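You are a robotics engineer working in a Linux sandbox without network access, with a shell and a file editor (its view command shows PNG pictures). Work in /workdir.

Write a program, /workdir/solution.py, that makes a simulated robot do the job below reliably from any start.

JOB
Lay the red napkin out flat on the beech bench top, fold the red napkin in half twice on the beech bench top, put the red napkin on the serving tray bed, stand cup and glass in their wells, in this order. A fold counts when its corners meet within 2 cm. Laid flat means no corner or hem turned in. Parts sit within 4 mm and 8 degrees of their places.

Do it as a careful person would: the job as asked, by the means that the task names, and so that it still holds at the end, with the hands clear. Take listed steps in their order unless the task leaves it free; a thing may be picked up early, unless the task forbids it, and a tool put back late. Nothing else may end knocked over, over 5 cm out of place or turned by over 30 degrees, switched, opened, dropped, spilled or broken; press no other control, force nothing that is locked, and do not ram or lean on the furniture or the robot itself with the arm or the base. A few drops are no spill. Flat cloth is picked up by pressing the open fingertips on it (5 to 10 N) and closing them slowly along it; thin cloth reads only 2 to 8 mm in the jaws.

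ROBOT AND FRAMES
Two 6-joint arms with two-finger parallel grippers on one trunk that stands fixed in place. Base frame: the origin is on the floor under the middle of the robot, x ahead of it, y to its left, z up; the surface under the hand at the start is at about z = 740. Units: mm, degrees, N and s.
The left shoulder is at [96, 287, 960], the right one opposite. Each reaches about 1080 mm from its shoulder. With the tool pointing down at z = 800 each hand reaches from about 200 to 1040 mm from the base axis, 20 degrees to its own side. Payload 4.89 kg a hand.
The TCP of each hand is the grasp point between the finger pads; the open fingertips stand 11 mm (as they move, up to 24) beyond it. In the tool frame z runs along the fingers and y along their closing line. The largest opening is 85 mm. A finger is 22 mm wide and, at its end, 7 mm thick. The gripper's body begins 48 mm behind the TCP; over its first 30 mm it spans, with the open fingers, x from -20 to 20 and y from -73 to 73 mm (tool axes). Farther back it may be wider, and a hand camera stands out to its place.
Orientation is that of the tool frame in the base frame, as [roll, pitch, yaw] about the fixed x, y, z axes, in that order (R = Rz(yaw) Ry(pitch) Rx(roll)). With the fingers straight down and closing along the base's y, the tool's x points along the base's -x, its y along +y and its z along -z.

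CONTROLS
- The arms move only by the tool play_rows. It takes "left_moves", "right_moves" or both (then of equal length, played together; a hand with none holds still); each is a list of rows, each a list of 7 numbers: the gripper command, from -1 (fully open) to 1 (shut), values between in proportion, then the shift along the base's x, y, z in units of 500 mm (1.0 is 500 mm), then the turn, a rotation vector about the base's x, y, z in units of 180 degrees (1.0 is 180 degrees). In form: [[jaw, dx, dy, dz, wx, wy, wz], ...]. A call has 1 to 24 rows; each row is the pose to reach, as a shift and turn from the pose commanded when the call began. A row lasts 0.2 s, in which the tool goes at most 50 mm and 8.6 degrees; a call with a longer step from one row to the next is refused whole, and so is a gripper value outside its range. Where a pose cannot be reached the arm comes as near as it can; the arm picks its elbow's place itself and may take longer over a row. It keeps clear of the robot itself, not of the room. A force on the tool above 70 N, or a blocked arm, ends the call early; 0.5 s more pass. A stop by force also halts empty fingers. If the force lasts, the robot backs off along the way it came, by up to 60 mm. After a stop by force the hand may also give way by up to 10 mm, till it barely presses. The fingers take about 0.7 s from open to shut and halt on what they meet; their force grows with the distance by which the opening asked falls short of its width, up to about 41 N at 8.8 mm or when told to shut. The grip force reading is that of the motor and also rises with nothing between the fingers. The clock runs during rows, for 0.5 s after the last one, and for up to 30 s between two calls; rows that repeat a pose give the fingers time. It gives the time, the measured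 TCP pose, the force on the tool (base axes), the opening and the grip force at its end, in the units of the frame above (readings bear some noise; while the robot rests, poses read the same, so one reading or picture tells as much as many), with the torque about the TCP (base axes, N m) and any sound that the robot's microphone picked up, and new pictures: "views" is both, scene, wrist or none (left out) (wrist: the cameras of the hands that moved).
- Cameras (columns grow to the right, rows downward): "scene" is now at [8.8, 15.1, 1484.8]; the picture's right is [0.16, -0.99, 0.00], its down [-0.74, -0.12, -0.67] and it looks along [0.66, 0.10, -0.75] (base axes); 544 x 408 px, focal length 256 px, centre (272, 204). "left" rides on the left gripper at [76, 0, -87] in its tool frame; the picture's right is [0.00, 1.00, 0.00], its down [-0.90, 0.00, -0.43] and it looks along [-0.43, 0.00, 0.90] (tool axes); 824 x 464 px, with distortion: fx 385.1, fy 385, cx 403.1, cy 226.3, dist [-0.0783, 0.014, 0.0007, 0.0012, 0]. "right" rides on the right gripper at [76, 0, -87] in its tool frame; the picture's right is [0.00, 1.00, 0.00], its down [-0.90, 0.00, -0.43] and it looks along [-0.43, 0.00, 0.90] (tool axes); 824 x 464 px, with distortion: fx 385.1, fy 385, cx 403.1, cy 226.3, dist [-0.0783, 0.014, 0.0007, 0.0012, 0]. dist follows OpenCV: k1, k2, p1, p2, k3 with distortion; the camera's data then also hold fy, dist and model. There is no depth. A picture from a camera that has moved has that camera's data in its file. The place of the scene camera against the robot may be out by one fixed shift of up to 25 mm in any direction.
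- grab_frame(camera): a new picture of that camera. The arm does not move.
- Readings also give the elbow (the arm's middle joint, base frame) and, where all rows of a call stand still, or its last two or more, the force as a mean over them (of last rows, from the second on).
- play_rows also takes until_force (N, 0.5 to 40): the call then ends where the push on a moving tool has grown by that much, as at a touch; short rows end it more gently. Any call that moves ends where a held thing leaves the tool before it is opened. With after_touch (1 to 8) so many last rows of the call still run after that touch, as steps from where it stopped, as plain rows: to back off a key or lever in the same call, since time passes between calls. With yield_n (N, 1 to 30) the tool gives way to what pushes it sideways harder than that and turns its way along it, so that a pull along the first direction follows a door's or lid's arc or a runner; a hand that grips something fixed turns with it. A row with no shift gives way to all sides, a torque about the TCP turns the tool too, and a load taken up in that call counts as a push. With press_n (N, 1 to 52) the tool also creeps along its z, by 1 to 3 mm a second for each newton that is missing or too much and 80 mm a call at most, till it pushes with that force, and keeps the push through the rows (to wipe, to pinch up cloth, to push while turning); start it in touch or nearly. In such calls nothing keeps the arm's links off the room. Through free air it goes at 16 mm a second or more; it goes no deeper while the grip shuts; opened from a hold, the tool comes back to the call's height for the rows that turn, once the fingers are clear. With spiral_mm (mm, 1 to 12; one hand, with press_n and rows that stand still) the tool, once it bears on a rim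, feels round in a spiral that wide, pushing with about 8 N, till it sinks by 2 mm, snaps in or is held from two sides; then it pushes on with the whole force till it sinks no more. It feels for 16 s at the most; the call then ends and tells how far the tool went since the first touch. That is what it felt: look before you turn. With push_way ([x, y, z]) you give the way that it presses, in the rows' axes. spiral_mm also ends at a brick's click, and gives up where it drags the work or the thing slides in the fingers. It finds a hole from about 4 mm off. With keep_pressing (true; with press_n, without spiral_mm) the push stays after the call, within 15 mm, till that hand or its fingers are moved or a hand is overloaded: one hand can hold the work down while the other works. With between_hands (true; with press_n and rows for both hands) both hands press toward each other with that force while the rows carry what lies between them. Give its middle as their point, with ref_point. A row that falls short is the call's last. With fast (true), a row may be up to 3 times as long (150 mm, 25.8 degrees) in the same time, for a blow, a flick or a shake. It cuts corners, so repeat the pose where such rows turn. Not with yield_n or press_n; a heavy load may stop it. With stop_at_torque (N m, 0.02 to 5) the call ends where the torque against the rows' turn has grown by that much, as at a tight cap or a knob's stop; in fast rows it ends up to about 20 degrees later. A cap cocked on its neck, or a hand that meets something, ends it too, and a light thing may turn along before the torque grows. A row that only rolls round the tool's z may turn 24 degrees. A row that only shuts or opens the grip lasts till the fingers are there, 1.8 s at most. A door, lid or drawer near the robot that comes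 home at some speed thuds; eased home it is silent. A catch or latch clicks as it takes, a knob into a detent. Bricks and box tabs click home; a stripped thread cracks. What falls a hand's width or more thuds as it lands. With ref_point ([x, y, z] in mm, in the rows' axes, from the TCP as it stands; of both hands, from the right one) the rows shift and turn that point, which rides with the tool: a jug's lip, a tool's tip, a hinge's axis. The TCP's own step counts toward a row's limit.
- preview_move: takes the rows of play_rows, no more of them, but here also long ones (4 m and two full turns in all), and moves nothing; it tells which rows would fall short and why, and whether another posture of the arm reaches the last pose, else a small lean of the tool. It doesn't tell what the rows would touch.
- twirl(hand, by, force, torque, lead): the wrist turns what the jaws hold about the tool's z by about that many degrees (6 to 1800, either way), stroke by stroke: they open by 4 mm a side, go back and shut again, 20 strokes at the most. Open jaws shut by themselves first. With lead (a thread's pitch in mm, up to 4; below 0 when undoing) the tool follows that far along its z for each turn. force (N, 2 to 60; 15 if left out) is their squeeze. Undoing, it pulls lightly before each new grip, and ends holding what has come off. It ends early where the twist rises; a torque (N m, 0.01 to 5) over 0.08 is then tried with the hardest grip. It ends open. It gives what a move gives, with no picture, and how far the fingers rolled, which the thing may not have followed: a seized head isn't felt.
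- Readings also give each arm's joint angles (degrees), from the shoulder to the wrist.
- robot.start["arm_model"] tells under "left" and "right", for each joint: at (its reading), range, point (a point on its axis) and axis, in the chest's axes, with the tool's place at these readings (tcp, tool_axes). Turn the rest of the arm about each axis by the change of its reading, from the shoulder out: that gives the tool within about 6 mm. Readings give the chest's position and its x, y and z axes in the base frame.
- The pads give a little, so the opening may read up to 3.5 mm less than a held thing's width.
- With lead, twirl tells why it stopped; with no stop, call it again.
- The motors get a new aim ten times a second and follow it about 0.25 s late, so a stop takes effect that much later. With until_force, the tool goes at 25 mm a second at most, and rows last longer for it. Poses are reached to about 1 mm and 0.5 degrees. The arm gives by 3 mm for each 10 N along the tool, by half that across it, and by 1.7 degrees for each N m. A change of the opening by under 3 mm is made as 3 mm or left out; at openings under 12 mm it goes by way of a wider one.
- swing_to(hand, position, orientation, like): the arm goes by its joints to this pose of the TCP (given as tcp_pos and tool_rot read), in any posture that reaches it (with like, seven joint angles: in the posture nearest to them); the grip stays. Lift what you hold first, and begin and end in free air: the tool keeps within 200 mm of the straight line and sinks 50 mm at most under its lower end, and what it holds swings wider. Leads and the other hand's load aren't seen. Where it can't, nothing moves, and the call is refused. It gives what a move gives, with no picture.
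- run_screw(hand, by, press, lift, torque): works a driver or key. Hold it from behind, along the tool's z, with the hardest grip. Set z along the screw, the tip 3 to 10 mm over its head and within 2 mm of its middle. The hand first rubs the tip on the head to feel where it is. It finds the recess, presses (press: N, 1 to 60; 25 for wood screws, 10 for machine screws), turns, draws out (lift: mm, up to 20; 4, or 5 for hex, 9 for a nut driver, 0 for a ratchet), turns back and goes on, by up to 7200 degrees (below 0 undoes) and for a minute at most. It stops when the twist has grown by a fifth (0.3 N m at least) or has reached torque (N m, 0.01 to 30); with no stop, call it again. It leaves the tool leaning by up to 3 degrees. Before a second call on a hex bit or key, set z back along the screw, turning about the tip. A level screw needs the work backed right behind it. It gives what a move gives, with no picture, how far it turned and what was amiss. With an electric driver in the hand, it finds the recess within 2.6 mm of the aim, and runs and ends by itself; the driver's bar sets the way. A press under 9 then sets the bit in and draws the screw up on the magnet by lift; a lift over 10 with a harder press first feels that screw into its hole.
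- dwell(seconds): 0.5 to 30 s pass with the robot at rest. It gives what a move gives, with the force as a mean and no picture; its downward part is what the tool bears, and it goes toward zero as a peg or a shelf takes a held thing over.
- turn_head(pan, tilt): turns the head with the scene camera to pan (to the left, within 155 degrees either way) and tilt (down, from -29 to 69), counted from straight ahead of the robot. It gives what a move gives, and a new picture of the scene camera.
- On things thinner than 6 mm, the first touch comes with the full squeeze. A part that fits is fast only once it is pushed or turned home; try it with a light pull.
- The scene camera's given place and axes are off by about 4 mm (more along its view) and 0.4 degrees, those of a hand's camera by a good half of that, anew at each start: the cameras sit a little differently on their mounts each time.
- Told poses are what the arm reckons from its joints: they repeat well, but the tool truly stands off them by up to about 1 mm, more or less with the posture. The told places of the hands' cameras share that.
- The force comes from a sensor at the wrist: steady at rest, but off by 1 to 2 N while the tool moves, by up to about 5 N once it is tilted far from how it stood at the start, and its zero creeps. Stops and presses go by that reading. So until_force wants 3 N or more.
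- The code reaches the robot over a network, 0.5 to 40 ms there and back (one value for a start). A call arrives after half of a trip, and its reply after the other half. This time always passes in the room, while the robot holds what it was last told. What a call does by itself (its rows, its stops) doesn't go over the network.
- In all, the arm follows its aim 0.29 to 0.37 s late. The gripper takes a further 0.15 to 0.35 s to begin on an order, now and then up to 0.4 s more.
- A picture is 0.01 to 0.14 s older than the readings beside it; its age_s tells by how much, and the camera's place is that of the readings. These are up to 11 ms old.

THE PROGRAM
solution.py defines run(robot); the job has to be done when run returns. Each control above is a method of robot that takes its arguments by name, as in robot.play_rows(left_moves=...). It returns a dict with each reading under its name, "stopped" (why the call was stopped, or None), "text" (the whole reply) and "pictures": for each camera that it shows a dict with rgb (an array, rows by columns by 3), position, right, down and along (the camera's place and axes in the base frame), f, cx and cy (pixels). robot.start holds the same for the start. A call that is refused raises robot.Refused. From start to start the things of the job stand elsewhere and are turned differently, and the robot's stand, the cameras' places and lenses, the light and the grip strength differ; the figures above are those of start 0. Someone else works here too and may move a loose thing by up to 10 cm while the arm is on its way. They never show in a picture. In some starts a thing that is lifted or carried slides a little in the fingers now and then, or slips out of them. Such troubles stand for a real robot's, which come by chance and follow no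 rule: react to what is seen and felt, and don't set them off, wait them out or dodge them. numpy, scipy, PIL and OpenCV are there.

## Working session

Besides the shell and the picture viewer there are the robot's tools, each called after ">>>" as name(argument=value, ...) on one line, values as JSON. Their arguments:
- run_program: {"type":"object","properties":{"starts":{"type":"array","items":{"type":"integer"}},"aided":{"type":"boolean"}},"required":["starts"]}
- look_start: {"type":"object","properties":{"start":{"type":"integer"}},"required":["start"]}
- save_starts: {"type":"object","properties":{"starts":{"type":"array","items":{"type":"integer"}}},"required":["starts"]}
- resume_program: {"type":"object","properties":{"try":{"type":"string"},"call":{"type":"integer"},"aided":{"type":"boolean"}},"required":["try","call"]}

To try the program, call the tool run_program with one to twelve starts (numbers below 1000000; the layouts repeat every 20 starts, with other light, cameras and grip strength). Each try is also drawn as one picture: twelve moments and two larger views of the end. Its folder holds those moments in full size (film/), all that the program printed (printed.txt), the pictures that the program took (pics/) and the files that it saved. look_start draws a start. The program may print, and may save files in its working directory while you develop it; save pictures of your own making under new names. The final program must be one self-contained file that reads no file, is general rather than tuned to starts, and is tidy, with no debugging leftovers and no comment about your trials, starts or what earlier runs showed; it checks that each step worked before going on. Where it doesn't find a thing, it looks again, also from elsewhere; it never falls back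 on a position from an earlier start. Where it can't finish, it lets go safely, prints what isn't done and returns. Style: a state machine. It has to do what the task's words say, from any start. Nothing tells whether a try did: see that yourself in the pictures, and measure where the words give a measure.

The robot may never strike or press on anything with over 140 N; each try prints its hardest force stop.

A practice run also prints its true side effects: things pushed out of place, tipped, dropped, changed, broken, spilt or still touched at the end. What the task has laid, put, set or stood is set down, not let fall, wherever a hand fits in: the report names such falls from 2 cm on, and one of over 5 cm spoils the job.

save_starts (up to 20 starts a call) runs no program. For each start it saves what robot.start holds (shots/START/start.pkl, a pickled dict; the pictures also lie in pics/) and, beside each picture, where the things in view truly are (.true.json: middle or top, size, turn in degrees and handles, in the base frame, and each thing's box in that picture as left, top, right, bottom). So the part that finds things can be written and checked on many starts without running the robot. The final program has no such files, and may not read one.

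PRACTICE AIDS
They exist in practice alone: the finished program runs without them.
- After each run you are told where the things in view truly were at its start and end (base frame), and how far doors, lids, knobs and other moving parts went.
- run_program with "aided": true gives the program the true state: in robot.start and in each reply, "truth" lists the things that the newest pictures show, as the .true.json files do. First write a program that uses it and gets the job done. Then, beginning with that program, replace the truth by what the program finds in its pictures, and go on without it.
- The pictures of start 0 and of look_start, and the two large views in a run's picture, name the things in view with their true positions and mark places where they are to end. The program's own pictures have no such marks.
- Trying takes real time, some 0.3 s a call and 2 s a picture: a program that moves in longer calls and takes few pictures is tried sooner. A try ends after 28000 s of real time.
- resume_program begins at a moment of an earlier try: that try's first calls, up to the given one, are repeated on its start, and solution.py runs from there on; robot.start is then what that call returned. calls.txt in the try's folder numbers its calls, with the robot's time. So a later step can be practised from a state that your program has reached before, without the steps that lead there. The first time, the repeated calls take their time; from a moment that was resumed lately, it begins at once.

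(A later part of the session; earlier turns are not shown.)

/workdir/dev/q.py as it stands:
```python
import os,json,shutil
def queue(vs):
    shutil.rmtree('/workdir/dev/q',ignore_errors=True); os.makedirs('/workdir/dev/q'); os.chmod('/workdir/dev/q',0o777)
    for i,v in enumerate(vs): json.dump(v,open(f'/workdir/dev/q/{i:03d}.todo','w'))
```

```bash
cd /workdir; ls; ls src dev; wc -l src/*.py; cat src/x_q.py; cat dev/st.py; cat dev/rr.sh
```

```text
__pycache__
build.sh
dev
pics
runs
shots
solution.py
src
src_bak1
src_bak2
start0
dev:
a.txt
b.txt
cat.py
cr.py
dm.py
e1.py
e10.py
e11.py
e2.py
e3.py
e4.py
e5.py
e6.py
e7.py
e8.py
e9.py
ed.py
geo.py
hp.py
lg.sh
lib0.py
m.png
m1.png
m2.png
mont.py
nap.png
o1.txt
o2.txt
pm.py
pp.py
q
q.py
rr.sh
scene0.png
scene1.png
sm.py
sn.py
st.py
t1.py
t10.py
t11.py
t2.py
t3.py
t4.py
t5.py
t6.py
t7.py
t8.py
t9.py
vt.py

src:
a_motion.py
b_vision.py
c_plan.py
d_skills.py
dev.py
e_job.py
x_base.py
x_c1.py
x_common.py
x_e1.py
x_e2.py
x_e3.py
x_e4.py
x_e5.py
x_e6.py
x_f1.py
x_f2.py
x_f3.py
x_f4.py
x_f5.py
x_f6.py
x_g1.py
x_g2.py
x_g3.py
x_h.py
x_i1.py
x_k.py
x_k1.py
x_k2.py
x_m1.py
x_n.py
x_o.py
x_p1.py
x_p2.py
x_q.py
x_r.py
x_s1.py
x_z1.py
   339 src/a_motion.py
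   427 src/b_vision.py
   216 src/c_plan.py
   360 src/d_skills.py
    29 src/dev.py
   351 src/e_job.py
    52 src/x_base.py
    21 src/x_c1.py
    34 src/x_common.py
     5 src/x_e1.py
    27 src/x_e2.py
     6 src/x_e3.py
    13 src/x_e4.py
     8 src/x_e5.py
    12 src/x_e6.py
    17 src/x_f1.py
    11 src/x_f2.py
     8 src/x_f3.py
    19 src/x_f4.py
     4 src/x_f5.py
    18 src/x_f6.py
    17 src/x_g1.py
    16 src/x_g2.py
    15 src/x_g3.py
    44 src/x_h.py
    17 src/x_i1.py
    42 src/x_k.py
     2 src/x_k1.py
     2 src/x_k2.py
    36 src/x_m1.py
    39 src/x_n.py
    36 src/x_o.py
    15 src/x_p1.py
    15 src/x_p2.py
    54 src/x_q.py
    58 src/x_r.py
    21 src/x_s1.py
    21 src/x_z1.py
  2427 total
def rel(E,tag,mid=(0,0)):
    H=E.hands; H.call('grab_frame',camera='scene'); n=thing(H)
    if n is None: log('R',tag,'unseen'); return
    oc=np.array(n['own_corners'],float); D=cdist(oc,oc)
    log('R',tag,(oc-[mid[0],mid[1],740]).astype(int).tolist(),'pairs',np.sort(D[np.triu_indices(4,1)])[[0,1,5]].round(),'top',n['top_z']-740,'gaps',[H.gap(h) for h in HANDS])
def tolerant(f):
    for _ in range(3):
        try: return f()
        except Setback as e: log('R stop',e)
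def keep(E,name,half,px=500):
    g=Grid.around(E.cloth.centre,half,2*half/px); m=Map(E.pics,g,3.)
    im=np.dstack([np.exp(m.mix(np.float32(v)))-6 for v in np.eye(3)[::-1]]).clip(0,255).astype(np.uint8); cv2.imwrite(name+'.png',im[::-1,::-1][:px,:px])
def see(E,name,height,half,cell=1.0):
    E.pics=[]; view=E.view
    E.view=lambda *a,**k: (E.pics.append(view(*a,**k)),E.pics[-1])[1]
    E.cloth=E.see_napkin(height=height,cell=cell); E.view=view; E.quad=Quad(E.cloth); keep(E,name,half); rel(E,name)
    q=E.quad; log('R quad',q.sides,'blunt',q.bluntness,'dents',q.dents)
def begin(E):
    for h,m in zip(HANDS,V['mount']): E.hands.mounting[h]=np.r_[m[:2],np.radians(m[2:])]
    E.oc('start')
def pinch2(E,g,ops,f,free):
    H=E.hands; names=list(g)
    top=max(ops.values())
    H.travel({h:at_height(p,HOVER) for h,p in g.items()},gap=top)
    low={h:at_height(p,5+0.15*norm(p[4:])-13*(ops[h]/85)**2.4*0) for h,p in g.items()}
    H.play({h:[at_height(g[h],30),low[h],low[h]] for h in names},{h:[ops[h]]*3 for h in names}); 
    n=int((top-12)/8)+1
    gaps={h:[ops[h]]*5+list(np.linspace(ops[h],12,n+1)[1:])+([] if free else [0]*5) for h in names}
    H.play({h:[H.pose(h)]*len(gaps[h]) for h in names},gaps,press_n=f)
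    if free:
        tolerant(lambda: H.move({h:[shifted(H.pose(h),up=free)] for h in names},short=True)); H.grip(names,[0]*3)
    H.holding.update({h:'napkin' for h in names})
def dent(E):
    H=E.hands; q=E.quad; k=int(np.argmax([left_of(q.along(k))[0] for k in range(4)])); n=left_of(q.along(k))
    op,inset=V.get('dop',52),V.get('din',20)
    p=E.edge_grips('right',q.on_side(k)+inset*n,n,{})[0]
    H.travel({'right':at_height(p,HOVER)},gap=op); H.move({'right':[at_height(p,5)]},step=25.0)
    gaps=[op]*5+list(np.arange(op-8,11,-8))+[0]*3; shift=np.clip((op-np.array([op]+gaps[:-1],float))/2,0,op/2)*V.get('follow',1)
    s=H.pose('right'); H.play({'right':[shifted(s,d*n) for d in shift]},{'right':gaps},press_n=6); H.picture('right')
    H.move({'right':[shifted(H.pose('right'),up=4)]*3},gap=16,short=True); tolerant(lambda: H.move({'right':[at_height(H.pose('right'),HOVER)]},short=True))
def f2(E):
    H=E.hands; quad=E.quad; k=int(np.argmin([left_of(quad.along(k))[0] for k in range(4)]))
    across,middle=left_of(unit(quad.along(k)-quad.along(k+2))),(quad.corner(k+2)+quad.corner(k+3))/2
    spine,hems=(E.cloth.border(middle,way*across) for way in (1,-1)); u=unit(hems-spine); w=left_of(u)
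    log('R line',spine,hems)
    a,b=spine+V.get('ins',14)*u+V.get('offs',0)*w,hems-V.get('inh',2)*u+V.get('offh',0)*w
    grips,plan=E.plan_pair([g for g in pairs_of_grips(a,b) if norm(g['left'][:2]-a)<1],lambda g: SECOND_FOLD.plan(E.layout,g,lambda c:True))
    pinch2(E,grips,{'left':V.get('ops',48),'right':V.get('oph',48)},V.get('f',6),V.get('free',0)); rel(E,'pinched',(spine+hems)/2); [H.picture(h) for h in HANDS]
    E.lay(plan); E.release(HANDS,30); see(E,'f2',320,150)
def experiment(E,H):
    begin(E)
    if V.get('from','flat')=='flat':
        see(E,'flat',430,240,1.5); dent(E); E.doubted=True; E.first_fold()
    see(E,'f1',380,220); f2(E)
from q import queue
S5=dict(layout=[[382,-346],[1170,850],[686.6,371.6,264]],line=[[609.1,-16.7],[431.1,-16.3]])
def Q(base,*vs): queue([{**base,**v} for v in vs])
#!/bin/sh
# rr.sh first last : result lines of resumed runs
for i in $(seq $1 $2); do for d in /workdir/runs/$(printf %03d $i)_start*; do echo "== $(basename $d) $(head -1 $d/log.txt | sed 's/.layout.: \[\[[^]]*\], \[[^]]*\], \[[^]]*\]\],\?//; s/.line.: \[\[[^]]*\], \[[^]]*\]\],\?//' | cut -c9-200)"; grep "^R\|SETBACK\|^clear" $d/log.txt | cut -c1-220; done; done
```

```bash
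cd /workdir; cat src/a_motion.py; cat src/dev.py; cat build.sh; cat dev/q.py
```

```text
import collections
import contextlib
import itertools

import cv2
import numpy as np
from scipy import ndimage, optimize
from scipy.spatial.distance import cdist
from scipy.spatial.transform import Rotation

HANDS = ("left", "right")
SIDE = {"left": 1, "right": -1}
BENCH_Z = 740.0
TIP = 24.0          # from the TCP to the ends of the shut fingers
OPEN = 85.0
NAPKIN = 350.0      # the length of its hems
HOVER = 60.0        # from where the fingers come down on cloth
UP = np.array([0.0, 0.0, 1.0])


class Setback(Exception):
    """A step did not work; the state machine looks again and decides anew."""


class Missed(Setback):
    """A pinch came up empty and has been opened again."""


# ------------------------------------------------------------------ geometry

def unit(v):
    v = np.asarray(v, float)
    return v / max(np.linalg.norm(v), 1e-9)


def norm(v):
    return float(np.linalg.norm(v))


def bearing(v):
    return float(np.degrees(np.arctan2(v[1], v[0])))


def heading(degrees):
    return np.array([np.cos(np.radians(degrees)), np.sin(np.radians(degrees))])


def left_of(v):
    return np.array([-v[1], v[0]])


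def wrap(degrees, period=360.0):
    return (degrees + period / 2) % period - period / 2


def other(hand):
    return HANDS[hand == "left"]


def pose(xy, height, yaw, lean=(0.0, 0.0)):
    """A hand's pose: where the shut fingertips are (height over the bench), the way its
    camera faces (the jaws close across it), and the degrees the fingertips swing along x and y."""
    return np.array([xy[0], xy[1], BENCH_Z + height, yaw, lean[0], lean[1]], float)


def shifted(p, xy=(0.0, 0.0), up=0.0):
    return p + [xy[0], xy[1], up, 0, 0, 0]


def at_height(p, height):
    return shifted(p, up=BENCH_Z + height - p[2])


def height_of(p):
    return p[2] - BENCH_Z


def middle_of(poses):
    return np.mean([p[:2] for p in poses.values()], axis=0)


def turned(v, degrees):
    c, s = heading(degrees)
    return c * v + s * left_of(v)


def tool_axes(p):
    c, s = heading(p[3])
    upright = np.array([[-c, -s, 0.0], [-s, c, 0.0], [0.0, 0.0, -1.0]])
    return cv2.Rodrigues(np.radians([p[5], -p[4], 0.0]))[0] @ upright


# ------------------------------------------------------------------ the arms' shape

class Arm:
    """Where the links of one arm stand for a pose of its hand."""
    UPPER, FORE, OFFSET, WRIST, TOOL = 425.0, 392.0, 134.0, 100.0, 242.0
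    SILL_Z, SILL_DEPTH = 960.0, 65.0
    walls = np.array([np.inf, np.inf])      # behind the bench and to its left, once it has been seen

    def __init__(self, hand, p):
        self.side, self.p, self.axes = SIDE[hand], p, tool_axes(p)
        self.base = self.base_of(hand)
        z = self.axes[:, 2]
        self.wrist = p[:3] - (TIP + self.TOOL) * z
        out = (self.wrist - self.base)[:2]
        self.azimuth = bearing(out) + self.side * np.degrees(
            np.arcsin(min(1.0, self.OFFSET / norm(out))))
        c, s = heading(self.azimuth)
        self.ahead, self.across = np.array([c, s, 0.0]), np.array([-s, c, 0.0])
        self.knuckle = unit([-z[2] * c, -z[2] * s, z[0] * c + z[1] * s])
        end = self.wrist - self.WRIST * self.knuckle - self.base
        self.span = np.array([end @ self.ahead, end[2]])
        roll = bearing([-self.axes[:, 0] @ self.knuckle, self.axes[:, 1] @ -self.knuckle])
        self.roll = p[3] - self.azimuth + wrap(roll - p[3] + self.azimuth)

    @staticmethod
    def base_of(hand):
        return np.array([60.0, 420.0 * SIDE[hand], 960.0])

    def spare_reach(self):
        return min(self.UPPER + self.FORE - 8 - norm(self.span), self.span[0] - 170)

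    def is_possible(self):
        x, y, z = self.axes[2]
        lowest = min(80 * x - 125 * z - 20 * abs(y) - 32, -80 * z - 52 * abs(y) - 20)
        return (self.spare_reach() >= 0 and abs(self.roll) <= 171 and height_of(self.p) + lowest > 16
                and self.clears_walls())

    def clears_walls(self):
        if np.all(self.wrist[:2] < self.walls - 330):
            return True
        centres, radii = self.spheres()
        room = self.walls - centres[:, :2] - radii[:, None]
        room[np.abs(centres[:, 2] - self.SILL_Z) < radii + 45, 1] -= self.SILL_DEPTH
        return room.min() > 15

    def spheres(self):
        """Centres and radii of balls that together cover the forearm, wrist, gripper and camera."""
        x, y, z = self.axes.T
        d = min(norm(self.span), self.UPPER + self.FORE)
        rise = bearing(self.span) + np.degrees(np.arccos(np.clip(
            (d * d + self.UPPER ** 2 - self.FORE ** 2) / (2 * d * self.UPPER), -1, 1)))
        c, s = heading(rise)
        elbow = self.base + self.UPPER * (c * self.ahead + s * UP)
        inward = -self.side * self.across
        end = self.base + self.span[0] * self.ahead + self.span[1] * UP
        joint, tip = end + self.OFFSET * inward, self.p[:3]
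        rods = [(elbow, elbow + 150 * inward, 60, 4), (elbow, end, 46, 10),
                (end - 25 * inward, joint, 44, 5), (joint - 25 * self.knuckle, self.wrist, 44, 4),
                (self.wrist - 25 * z, tip - 115 * z, 44, 6),
                (tip - 80 * z - 52 * y, tip - 80 * z + 52 * y, 24, 4),
                (tip - 40 * z - 35 * y, tip - 40 * z + 35 * y, 18, 3),
                (tip - 125 * z + 80 * x - 20 * y, tip - 125 * z + 80 * x + 20 * y, 32, 2)]
        centres = [a + (b - a) * np.linspace(0, 1, n)[:, None] for a, b, _, n in rods]
        return np.vstack(centres), np.concatenate([[r] * n for _, _, r, n in rods])


def clearance(left, right):
    (a, ra), (b, rb) = Arm("left", left).spheres(), Arm("right", right).spheres()
    return float((cdist(a, b) - ra[:, None] - rb).min())


def room_beside(hand, p, poses):
    """The clearance between the arms with this hand at p and the other one where poses has it."""
    return clearance(**{**poses, hand: p})


def within_reach(hand, p, most=40.0):
    """The pose itself, or with the fingers swung as far as the arm needs to get there and keep off the wall."""
    swings = np.arange(0.0, most + 1, 4.0)[:, None]
    out = p[:2] - Arm.base_of(hand)[:2]
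    reaching = p + swings * np.r_[0, 0, 0, 0, unit(out) * np.sign(norm(out) - 500)]
    p = next((q for q in reaching if Arm(hand, q).spare_reach() >= 6), p)
    return next((q for q in p + swings * [0, 0, 0, 0, 0, 1] if Arm(hand, q).clears_walls()), p)


def nearest_yaw(hand, p, period=360.0, prefer=None):
    """The same grip, turned by whole periods so that the wrist stays within its range."""
    middle = Arm(hand, p).azimuth
    yaws = [y for y in p[3] + period * np.arange(-8, 9) if abs(y - middle) <= 162]
    prefer = middle if prefer is None else prefer
    q = p.copy()
    q[3] = min(yaws, key=lambda y: abs(y - prefer)) if yaws else middle + wrap(p[3] - middle)
    return q


def looking_down(xy, height, yaw, back=12.0):
    """The pose that holds the hand's camera at this height over xy, with the fingers swung back out of its view."""
    p = pose(xy, height, yaw, -back * heading(yaw))
    p[:3] -= tool_axes(p) @ [76.0, 0.0, -87.0 - TIP]
    return p


# ------------------------------------------------------------------ moving

class Hands:
    """Moves both hands along straight legs, after checking reach and the room between the arms."""
    ROOM, TRAVEL_HEIGHT = 15.0, 120.0
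    REST = {h: pose((430, 480 * SIDE[h]), 320, 0) for h in HANDS}

    def __init__(self, robot):
        self.robot, self.reading = robot, dict(robot.start)
        self.jaw = {h: min(self.gap(h), OPEN) if self.gap(h) > 12 else 0.0 for h in HANDS}
        self.holding = {h: None for h in HANDS}
        self.mounting = {h: np.zeros(4) for h in HANDS}

    def call(self, control, **arguments):
        try:
            reply = getattr(self.robot, control)(**arguments)
        except self.robot.Refused as refusal:
            raise Setback(f"refused: {refusal}") from None
        self.reading.update(reply)
        return reply

    def gap(self, hand):
        return self.reading[hand + "_finger_gap"]

    def force(self, hand):
        return np.array(self.reading[hand + "_force"], float)

    def pose(self, hand):
        axes = Rotation.from_euler("xyz", self.reading[hand + "_tool_rot"], degrees=True).as_matrix()
        z = axes[:, 2]
        lean = unit(z[:2]) * np.degrees(np.arccos(np.clip(-z[2], -1, 1)))
        upright = cv2.Rodrigues(np.radians([-lean[1], lean[0], 0.0]))[0] @ axes
        p = np.r_[self.reading[hand + "_tcp_pos"] + TIP * z, bearing(-upright[:, 0]), lean]
        arm = Arm(hand, p)
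        p[3] += wrap(arm.roll) - arm.roll
        return p

    def poses(self):
        return {h: self.pose(h) for h in HANDS}

    def picture(self, hand):
        picture = Picture(self.call("grab_frame", camera=hand)["pictures"][hand], self.mounting[hand])
        picture.hide_fingers(self.gap(hand))
        picture.hide_arm(Arm(other(hand), self.pose(other(hand))))
        return picture

    @staticmethod
    def rows(start, ways, step):
        """For each hand the poses, row by row, that lead from start through its waypoints."""
        rows, last = {h: [] for h in ways}, dict(start)
        for goals in zip(*ways.values()):
            changes = {h: goal - last[h] for h, goal in zip(ways, goals)}
            count = int(np.ceil(max(max((norm(c[:3]) + 0.42 * norm(c[4:])) / step,
                                        (abs(c[3]) + norm(c[4:])) / 7.5, 1) for c in changes.values())))
            for h, change in changes.items():
                rows[h] += [last[h] + change * k / count for k in range(1, count + 1)]
                last[h] = rows[h][-1]
        return rows

    @classmethod
    def is_free(cls, start, ways, step=45.0):
        rows = cls.rows(start, ways, step)
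        least = min(cls.ROOM, clearance(start["left"], start["right"]) - 1)
        for poses in zip(*rows.values()):
            now = {**start, **dict(zip(rows, poses))}
            if not all(norm(now[h] - start[h]) < 25 or Arm(h, now[h]).is_possible() for h in rows):
                return False
            if clearance(now["left"], now["right"]) < least:
                return False
        return True

    def play(self, rows, gaps, **options):
        """Plays rows of poses and openings; tells whether a touch ended them."""
        total = len(next(iter(rows.values())))
        for first in range(0, total, 24):
            moves = {}
            for h in rows:
                now = self.pose(h)
                axes = tool_axes(now)
                moves[h + "_moves"] = []
                for p, gap in zip(rows[h][first:first + 24], gaps[h][first:first + 24]):
                    goal = tool_axes(p)
                    shift = (p[:3] - TIP * goal[:, 2]) - (now[:3] - TIP * axes[:, 2])
                    turn = Rotation.from_matrix(goal @ axes.T).as_rotvec()
                    moves[h + "_moves"].append([1 - 2 * gap / OPEN, *shift / 500, *turn / np.pi])
                    self.jaw[h] = gap
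            reply = self.call("play_rows", **moves, **options)
            if reply["stopped"] and "until_force" in options:
                return True
            if reply["stopped"]:
                raise Setback(f"stopped: {reply['stopped']}")
            if any(norm(self.pose(h)[:2] - rows[h][:first + 24][-1][:2]) > 15 for h in rows):
                raise Setback("a hand fell short of its aim")
        return False

    def move(self, ways, step=42.0, gap=None, short=False, **options):
        """Takes each hand named in ways through its list of poses; a short move up or down is always made."""
        start = self.poses()
        if not short and not self.is_free(start, ways):
            log('NOT FREE', start, ways)  #dev
            raise Setback("the way is out of reach or too near the other arm")
        rows = self.rows(start, ways, step)
        gaps = {h: [self.jaw[h] if gap is None else gap] * len(rows[h]) for h in rows}
        return self.play(rows, gaps, **options)

    def overhead(self, hand, first, last, bend):
        """Up, across and down; with a bend, the arm swings round at its first or its last reach."""
        ends = [at_height(p, max(height_of(p), self.TRAVEL_HEIGHT)) for p in (first, last)]
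        if bend is not None:
            base, via = Arm.base_of(hand)[:2], np.mean(ends, axis=0)
            via[:2] = base + norm(ends[bend][:2] - base) * unit(ends[1 - bend][:2] - base)
            ends.insert(1, via)
        return [within_reach(hand, p) for p in ends] + [last]

    def route(self, goals, start=None):
        """The moves that take empty hands to their goals, high over the bench; None if there are none."""
        start = start or self.poses()
        idle = {h: self.REST[h] for h in HANDS if h not in goals and not self.holding[h]}
        rests = {h: self.REST[h] for h in goals}
        singly = [{h: goal} for h, goal in goals.items()]
        orders = [[goals], [{**goals, **idle}], [idle, goals], singly, singly[::-1],
                  [{**rests, **idle}, goals], [rests, *singly], [rests, *singly[::-1]]]
        for bend, order in itertools.product((None, 0, 1), orders):
            now, moves = dict(start), []
            for stage in filter(None, order):
                moves.append({h: self.overhead(h, now[h], goal, bend) for h, goal in stage.items()})
                if not self.is_free(now, moves[-1]):
                    break
                now.update(stage)
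            else:
                return moves
        return None

    def travel(self, goals, gap=OPEN):
        moves = self.route(goals)
        if moves is None:
            log('NO ROUTE', self.poses(), goals)  #dev
            raise Setback("no free way for the hands")
        for ways in moves:
            self.move(ways, step=48.0, gap=gap)

    def grip(self, hands, openings, **options):
        """Runs the jaws through these openings where the hands stand."""
        return self.play({h: [self.pose(h)] * len(openings) for h in hands},
                         {h: list(openings) for h in hands}, **options)
import os, json, time
V={}
def log(*a):
    with open('log.txt','a') as f, np.printoptions(precision=1,suppress=True,linewidth=200): print(*a,file=f)
def variant():
    d='/workdir/dev/q'
    for f in sorted(os.listdir(d)):
        if f.endswith('.todo'):
            try: os.rename(f'{d}/{f}',f'{d}/{f}.done')
            except OSError: continue
            v=json.load(open(f'{d}/{f}.done')); log('variant',v); return v
    return {}
def thing(H,name='red napkin'):
    tr=H.reading.get('truth')
    if tr is None: return None
    if isinstance(tr,dict): tr=tr['things']
    for t in tr:
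        if t['name']==name: return t
def show(H,tag):
    L=H.reading
    log(tag,'t',L['time_s'],*[f"| {h[0]} {H.pose(h).round(1).tolist()} F{L[h+'_force']} gap {L[h+'_finger_gap']} ff {L[h+'_finger_force']}" for h in HANDS])
def truth(H,tag,fresh=True):
    if 'truth' not in H.reading: return
    if fresh: H.call('grab_frame',camera='scene')
    n=thing(H)
    if not n: log('T',tag,None); return
    oc=np.array(n['own_corners']); D=cdist(oc,oc)
    log('T',tag,'t',H.reading['time_s'],oc.astype(int).tolist(),'open',n['lies_open'],'top',n['top_z'],'pairs',np.sort(D[np.triu_indices(4,1)])[[0,1,5]].round(1))
    return oc
#!/bin/sh
cd /workdir/src
if [ "$1" = final ]; then cat head.py a_motion.py b_vision.py c_plan.py d_skills.py e_job.py | grep -v '#dev$' > ../solution.py
else cat a_motion.py dev.py b_vision.py c_plan.py d_skills.py e_job.py $1 > ../solution.py; fi
python3 -m py_compile ../solution.py
import os,json,shutil
def queue(vs):
    shutil.rmtree('/workdir/dev/q',ignore_errors=True); os.makedirs('/workdir/dev/q'); os.chmod('/workdir/dev/q',0o777)
    for i,v in enumerate(vs): json.dump(v,open(f'/workdir/dev/q/{i:03d}.todo','w'))
```

```bash
cd /workdir; cat src/c_plan.py; cat src/x_r.py
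```

```text
# ------------------------------------------------------------------ planning

class Layout:
    """What stands where on the bench."""

    def __init__(self, bench, tray, vessels):
        self.bench, self.tray, self.vessels = bench, tray, vessels

    def room(self, xy, bare=True):
        """How far the points keep from the bench's edges, the vessels and, if bare, the tray."""
        rooms = [self.bench.depth(xy)]
        rooms += [np.linalg.norm(xy - v.xy, axis=-1) - 110 for v in self.vessels]
        return np.min(rooms + [self.tray.distance(xy)] * bare, axis=0)

    def level(self, xy):
        return Tray.HEIGHT if self.tray.distance(np.asarray(xy[:2])) < 25 else 0.0

    def workplace(self):
        """The middle of the free square, big enough for the open napkin, that suits both hands best."""
        centres = self.bench.grid(10.0).points()
        square = Grid.around((0, 0), 210, 35).points().reshape(-1, 2) + 17.5
        cover = centres[:, :, None] + square * (NAPKIN / 385)
        room = np.minimum(self.bench.depth(cover), self.tray.distance(cover) - 20).min(-1)
        cost = np.linalg.norm(centres - (600, 0), axis=-1) + 20 * np.maximum(25 - room, 0)
        return centres[np.unravel_index(np.argmin(cost), cost.shape)]


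class Lay:
    """A way to lay hanging cloth down: the hands sink while they draw it forward.

    path holds (distance forward, height), from the hanging pose on;
    the trailing edge comes to lie at the distance tail. A neat lay needs bare bench throughout
    and keeps the grips as they are; a rough one needs it only under the trailing edge."""

    def __init__(self, path, tail, width, neat):
        self.path, self.tail, self.width, self.neat = path, tail, width, neat
        self.half = (path[-1][0] - tail) / 2

    def room(self, layout, centre, forward, span):
        lengthwise, crosswise = np.mgrid[-1:1:9j, -1:1:9j].reshape(2, -1, 1)
        half_width = np.where(lengthwise > 0.5, max(self.width, span), self.width) / 2
        points = centre + lengthwise * (self.half + 12) * forward + crosswise * half_width * left_of(forward)
        bare = points if self.neat else points[lengthwise[:, 0] < -0.4]
        return min(layout.room(points, bare=False).min(), layout.room(bare).min())

    def laying(self, grips, centre, forward, turn):
        """For each hand the poses from the hanging one to the last."""
        ways = {}
        for h, p in grips.items():
            origin = centre - (self.half + self.tail) * forward + turned(p[:2] - middle_of(grips), turn)
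            ways[h] = [within_reach(h, pose(origin + s * forward, z, p[3] + turn)) for s, z in self.path]
            if not self.neat:
                for q in ways[h]:
                    q[3] = np.clip(q[3], *Arm(h, q).azimuth + np.array([-150, 150]))
        return ways

    @staticmethod
    def lifting(grips, hanging, turn):
        """The poses that raise the cloth and carry it, with the hands' distance kept, to where it hangs."""
        count = 1 + int(abs(turn) / 15) * (len(grips) - 1)
        ways = {}
        for h, p in grips.items():
            ways[h] = [within_reach(h, at_height(p, 100))]
            first, last = ways[h][-1], hanging[h]
            arm_first, arm_last = p[:2] - middle_of(grips), last[:2] - middle_of(hanging)
            for t in np.arange(1, count + 1) / count:
                bow = turned((1 - t) * arm_first + t * turned(arm_last, -turn), t * turn)
                bow -= (1 - t) * arm_first + t * arm_last
                ways[h].append(within_reach(h, shifted(first + t * (last - first), bow)))
        return ways

    def plan(self, layout, grips, start, forwards, preferred, check=None):
        """The best free place and direction, or None. forwards are the directions in which the cloth
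        may be laid as it is held now, and preferred those that are liked for it in the end."""
        options, workplace = [], layout.workplace()
        span = np.ptp([p[:2] for p in grips.values()], axis=0)
        for angle in np.arange(-180, 180, 15.0):
            forward = heading(angle)
            turn = min((wrap(angle - now) for now in forwards), key=abs) if forwards else 0.0
            for offset in Grid.around((15, 15), 135, 30).points().reshape(-1, 2):
                room = self.room(layout, workplace + offset, forward, norm(span))
                if room > 5:
                    cost = (min(abs(wrap(angle - liked)) for liked in preferred) / 30 + norm(offset) / 100
                            + abs(turn) / 120 + max(25 - room, 0) / 25)
                    options.append([cost, workplace + offset, forward, turn])
        options = sorted(options, key=lambda option: option[0])[:250]
        for option in options:
            option.append(self.laying(grips, *option[1:]))
            option[0] += max(norm(p[4:]) for way in option[4].values() for p in way) / (8 if self.neat else 20)
        for _, centre, forward, turn, laying in sorted(options, key=lambda option: option[0]):
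            ends = {h: way[-1] for h, way in laying.items()}
            if not all(Arm(h, way[k]).is_possible() for h, way in laying.items() for k in (0, -1)):
                continue
            if check and not check(centre, forward, ends):
                continue
            lifting = self.lifting(grips, {h: way[0] for h, way in laying.items()}, turn)
            if Hands.is_free(start, {h: lifting[h] + laying[h] for h in grips}, step=70.0):
                return LayPlan(lifting, laying, centre, forward)
        return None


LayPlan = collections.namedtuple("LayPlan", "lifting laying centre forward")

FROM_A_HEAP = Lay(((0, 400), (30, 345), (350, 30), (400, 10)), tail=45, width=330, neat=False)
FROM_A_HEM = Lay(((0, 365), (25, 328), (333, 30), (368, 6)), tail=35, width=355, neat=True)


class EdgeLay:
    """A way to lay doubled cloth down without a landing, which would tuck its corners under:
    it is let down before the bench's near edge and drawn over that."""
    LENGTH, TILT = NAPKIN / 2, 20.0

    def __init__(self, width):
        self.width = width

    @staticmethod
    def stance(grips, middle, height, turn, kept=0.0, tilt=0.0):
        """The grips, turned together and with this share of their lean kept, at another place."""
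        return {h: within_reach(h, pose(middle + turned(p[:2] - middle_of(grips), turn), height, p[3] + turn,
                                        kept * turned(p[4:], turn) - (tilt, 0))) for h, p in grips.items()}

    def ways(self, grips, edge, centre):
        first, hang, top = middle_of(grips), np.array([edge - 25, centre[1]]), self.LENGTH + 35
        turn = wrap(90 - bearing(grips["left"][:2] - grips["right"][:2]))
        last = centre + (self.LENGTH / 2, 0)
        lifting = [self.stance(grips, first, z, 0, kept=1) for z in (100, top)]
        lifting += [self.stance(grips, first + t * (hang - first), top, t * turn, kept=min(1, 2 - 2 * t))
                    for t in np.linspace(0, 1, 3 + int(abs(turn) / 15))[1:]]
        laying = [lifting[-1]] + [self.stance(grips, xy, z, turn, tilt=tilt) for xy, z, tilt in (
            (hang, 55, 0), (hang + (85, 0), 40, self.TILT), (last - (25, 0), 25, self.TILT), (last, 8, self.TILT))]
        return [{h: [stance[h] for stance in stances] for h in grips} for stances in (lifting, laying)]

    def plan(self, layout, grips, check):
        """The free place nearest to the edge and to the workplace that passes the check, or None."""
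        edge, workplace, options = layout.bench.low[0], layout.workplace(), []
        for margin, aside in itertools.product((45, 90, 135, 180), np.arange(-150, 151, 25)):
            centre = np.array([edge + margin + self.LENGTH / 2, workplace[1] + aside])
            swept = Grid((edge + 30, centre[1] - self.width / 2),
                         centre + (self.LENGTH / 2 + 30, self.width / 2 + 20), 20).points()
            room = layout.room(swept).min()
            if room > 5:
                options.append((margin + abs(aside) + 4 * max(25 - room, 0), centre))
        for _, centre in sorted(options, key=lambda option: option[0]):
            if check(centre):
                lifting, laying = self.ways(grips, edge, centre)
                if Hands.is_free(grips, {h: lifting[h] + laying[h] for h in grips}, step=70.0):
                    return LayPlan(lifting, laying, centre, np.array([1.0, 0.0]))
        return None


FIRST_FOLD, SECOND_FOLD = EdgeLay(NAPKIN + 10), EdgeLay(NAPKIN / 2 + 20)


def grip_at(hand, xy, yaw, lean=(0.0, 0.0)):
    """A pose with both fingertips on the bench, leaning along the jaws if the reach needs it; or None."""
    for swing in (0, 8, -8, 16, -16, 24, -24):
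        p = nearest_yaw(hand, pose(xy, 0, yaw, lean + swing * heading(yaw)))
        if all(Arm(hand, at_height(p, z)).is_possible() for z in (0, HOVER)) and Arm(hand, p).spare_reach() > 5:
            return p
    return None


def pairs_of_grips(a, b):
    """The ways in which the hands can stand at these two points, their jaws closing across the line between;
    where they stand close, they lean apart."""
    options = []
    for (left, right), turns in itertools.product(((a, b), (b, a)), itertools.product((0, 180), repeat=2)):
        inward = unit(right - left)
        for lean in (0, 6, 11, 16):
            grips = {"left": grip_at("left", left, bearing(inward) + turns[0], lean * inward),
                     "right": grip_at("right", right, bearing(-inward) + turns[1], -lean * inward)}
            room = clearance(*grips.values()) if all(p is not None for p in grips.values()) else 0
            if room > Hands.ROOM + 5:
                cost = (sum(norm(p[4:]) for p in grips.values()) / 8 + sum(turns) / 400
                        + (right[1] - left[1]) / 300 + max(60 - room, 0) / 60)
                options.append((cost, grips))
                break
    return [grips for _, grips in sorted(options, key=lambda option: option[0])]


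def way_between(a, b, allowed):
    """The shortest way from a to b, straight or with one bend, all of whose points are allowed; or None."""
    bends = np.vstack([(a + b) / 2, Grid((280, -500), (1000, 900), 25).points().reshape(-1, 2)])
    shares = np.linspace(0, 1, 30)[:, None, None]
    legs = np.concatenate([a + shares * (bends - a), bends + shares * (b - bends)])
    lengths = np.linalg.norm(bends - a, axis=1) + np.linalg.norm(bends - b, axis=1)
    lengths[~allowed(legs).all(0)] = np.inf
    return legs[:, np.argmin(lengths)] if np.isfinite(lengths.min()) else None


def tow_ways(layout, grip, centre):
    """Ways for the fingers that draw the folded napkin by one corner onto the tray's bed, best first.
    The napkin follows like a trailer, so each is a curve that ends along one of the bed's diagonals."""
    reach, facing = norm(grip - centre), unit(grip - centre)
    t = np.linspace(0, 1, 40)[:, None]
    weights = np.hstack([(1 - t) ** 3, 3 * t * (1 - t) ** 2, 3 * t * t * (1 - t), t ** 3])
    options = []
    for angle, first, last in itertools.product((45, 135, 225, 315), (80, 160, 300), (150, 250, 400, 550)):
        arriving, behind = heading(layout.tray.yaw + angle), 0.25 * reach
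        a, b = centre - behind * facing, layout.tray.at(Tray.BED) - (behind + 40) * arriving
        track = np.vstack([weights @ [a, a + first * facing, b - last * arriving, b],
                           b + np.outer([20, 40], arriving)])
        steps = np.gradient(track, axis=0)
        lengths = np.linalg.norm(steps, axis=1)
        angles = np.unwrap(np.arctan2(steps[:, 1], steps[:, 0]))
        angles[0] += np.radians(wrap(bearing(facing) - np.degrees(angles[0])))
        ahead = np.c_[np.cos(angles), np.sin(angles)]
        fingers = track + (behind + reach) * ahead
        sharpest = np.max(np.abs(np.gradient(angles)) / lengths)
        room = min(layout.room(track + behind * ahead, bare=False).min() - 70,
                   layout.room(fingers, bare=False).min())
        if room > 0 and sharpest < 1 / 25:
            options.append((lengths.sum() + 30000 * sharpest, fingers, np.degrees(angles - angles[0])))
    return [option[1:] for option in sorted(options, key=lambda option: option[0])]


class Exp(Job):
    def setup(self, low, high, tray):
        b=Bench.__new__(Bench); b.low,b.high=np.array(low,float),np.array(high,float); Arm.walls=b.high
        self.layout=Layout(b,Tray(tray[:2],tray[2]),())
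    def oc(self,tag,quiet=False):
        H=self.hands; H.call('grab_frame',camera='scene'); n=thing(H)
        if n is None: log('Q',tag,'unseen'); return None
        oc=np.array(n['own_corners'],float); d=lambda i,j: round(norm(oc[i]-oc[j]))
        if not quiet: log('Q',tag,'t',H.reading['time_s'],(oc-[0,0,740]).astype(int).tolist(),'sides',d(0,1),d(1,2),d(2,3),d(3,0),'diag',d(0,2),d(1,3),'top',n['top_z']-740,'open',n['lies_open'])
        self.napkin_xy=np.array(n['centre'][:2],float); return oc[:,:2]
    def shot(self,name,xy=None,height=380,half=220,px=520):
        xy=self.napkin_xy if xy is None else xy
        g=Grid.around(xy,half,2*half/px); m=Map([self.view(xy,height)],g,2.)
        im=np.dstack([np.exp(m.mix(np.float32(v)))-6 for v in np.eye(3)[::-1]]).clip(0,255).astype(np.uint8)
        cv2.imwrite(name+'.png',im[::-1,::-1])
    def pull(self,a,b,force,hold,press=10,most=40,stride=5):
        hands=self.hands
        for grips in pairs_of_grips(a,b):
            hover={h:at_height(p,HOVER) for h,p in grips.items()}
            if hands.route(hover) is None: continue
            hands.travel(hover,gap=0.0)
            hands.move({h:[at_height(p,4)] for h,p in grips.items()},step=25.0)
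            hands.grip(HANDS,[0]*5,press_n=press)
            w=unit(grips['left'][:2]-grips['right'][:2]); out=[]
            for k in range(most//stride):
                hands.move({h:[shifted(p,SIDE[h]*w*stride/2)] for h,p in hands.poses().items()},step=2.5,press_n=press)
                f=(hands.force('right')[:2]-hands.force('left')[:2])@w/2; out.append(float(round(f,1)))
                if f>force: break
            log('pulled',out,round(norm(hands.pose('left')[:2]-hands.pose('right')[:2])-norm(a-b))); self.oc('held')
            if hold: hands.call('dwell',seconds=hold)
            hands.move({h:[at_height(p,HOVER)] for h,p in hands.poses().items()})
            return self.oc('free')
        log('no grips')
def run(robot):
    V.update(variant()); E=Exp(robot); E.setup(*V.get('layout',[(435,-295),(1225,895),(673,481,253)]))
    try: experiment(E,E.hands)
    except Setback as e: log('SETBACK',e,'END')
    pass
def stretch(E,a,b,amount,press=4):
    H=E.hands
    for grips in pairs_of_grips(a,b):
        hover={h:at_height(p,HOVER) for h,p in grips.items()}
        if H.route(hover) is None: continue
        H.travel(hover,gap=0.0); H.move({h:[at_height(p,4)] for h,p in grips.items()},step=25.0)
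        H.grip(HANDS,[0]*5,press_n=press); w=unit(grips['left'][:2]-grips['right'][:2])
        H.move({h:[shifted(p,SIDE[h]*w*amount/2)] for h,p in H.poses().items()},step=2.0,press_n=press)
        log('stretch',round(amount),'F',((H.force('right')[:2]-H.force('left')[:2])@w/2).round(1)); E.oc('held')
        H.move({h:[at_height(p,HOVER)] for h,p in H.poses().items()}); return
def low(E,name,yaws=(45,135),hand='right',dist=300,z=110):
    H=E.hands; ims=[]
    for yaw in yaws:
        p=nearest_yaw(hand,looking_down(E.napkin_xy-dist*heading(yaw),z,yaw,-35))
        try: H.travel({hand:p})
        except Setback: continue
        ims.append(np.uint8(H.picture(hand).rgb[:340,:,::-1])[::-1,::-1])
    if ims: cv2.imwrite(name+'.png',np.vstack(ims))
```

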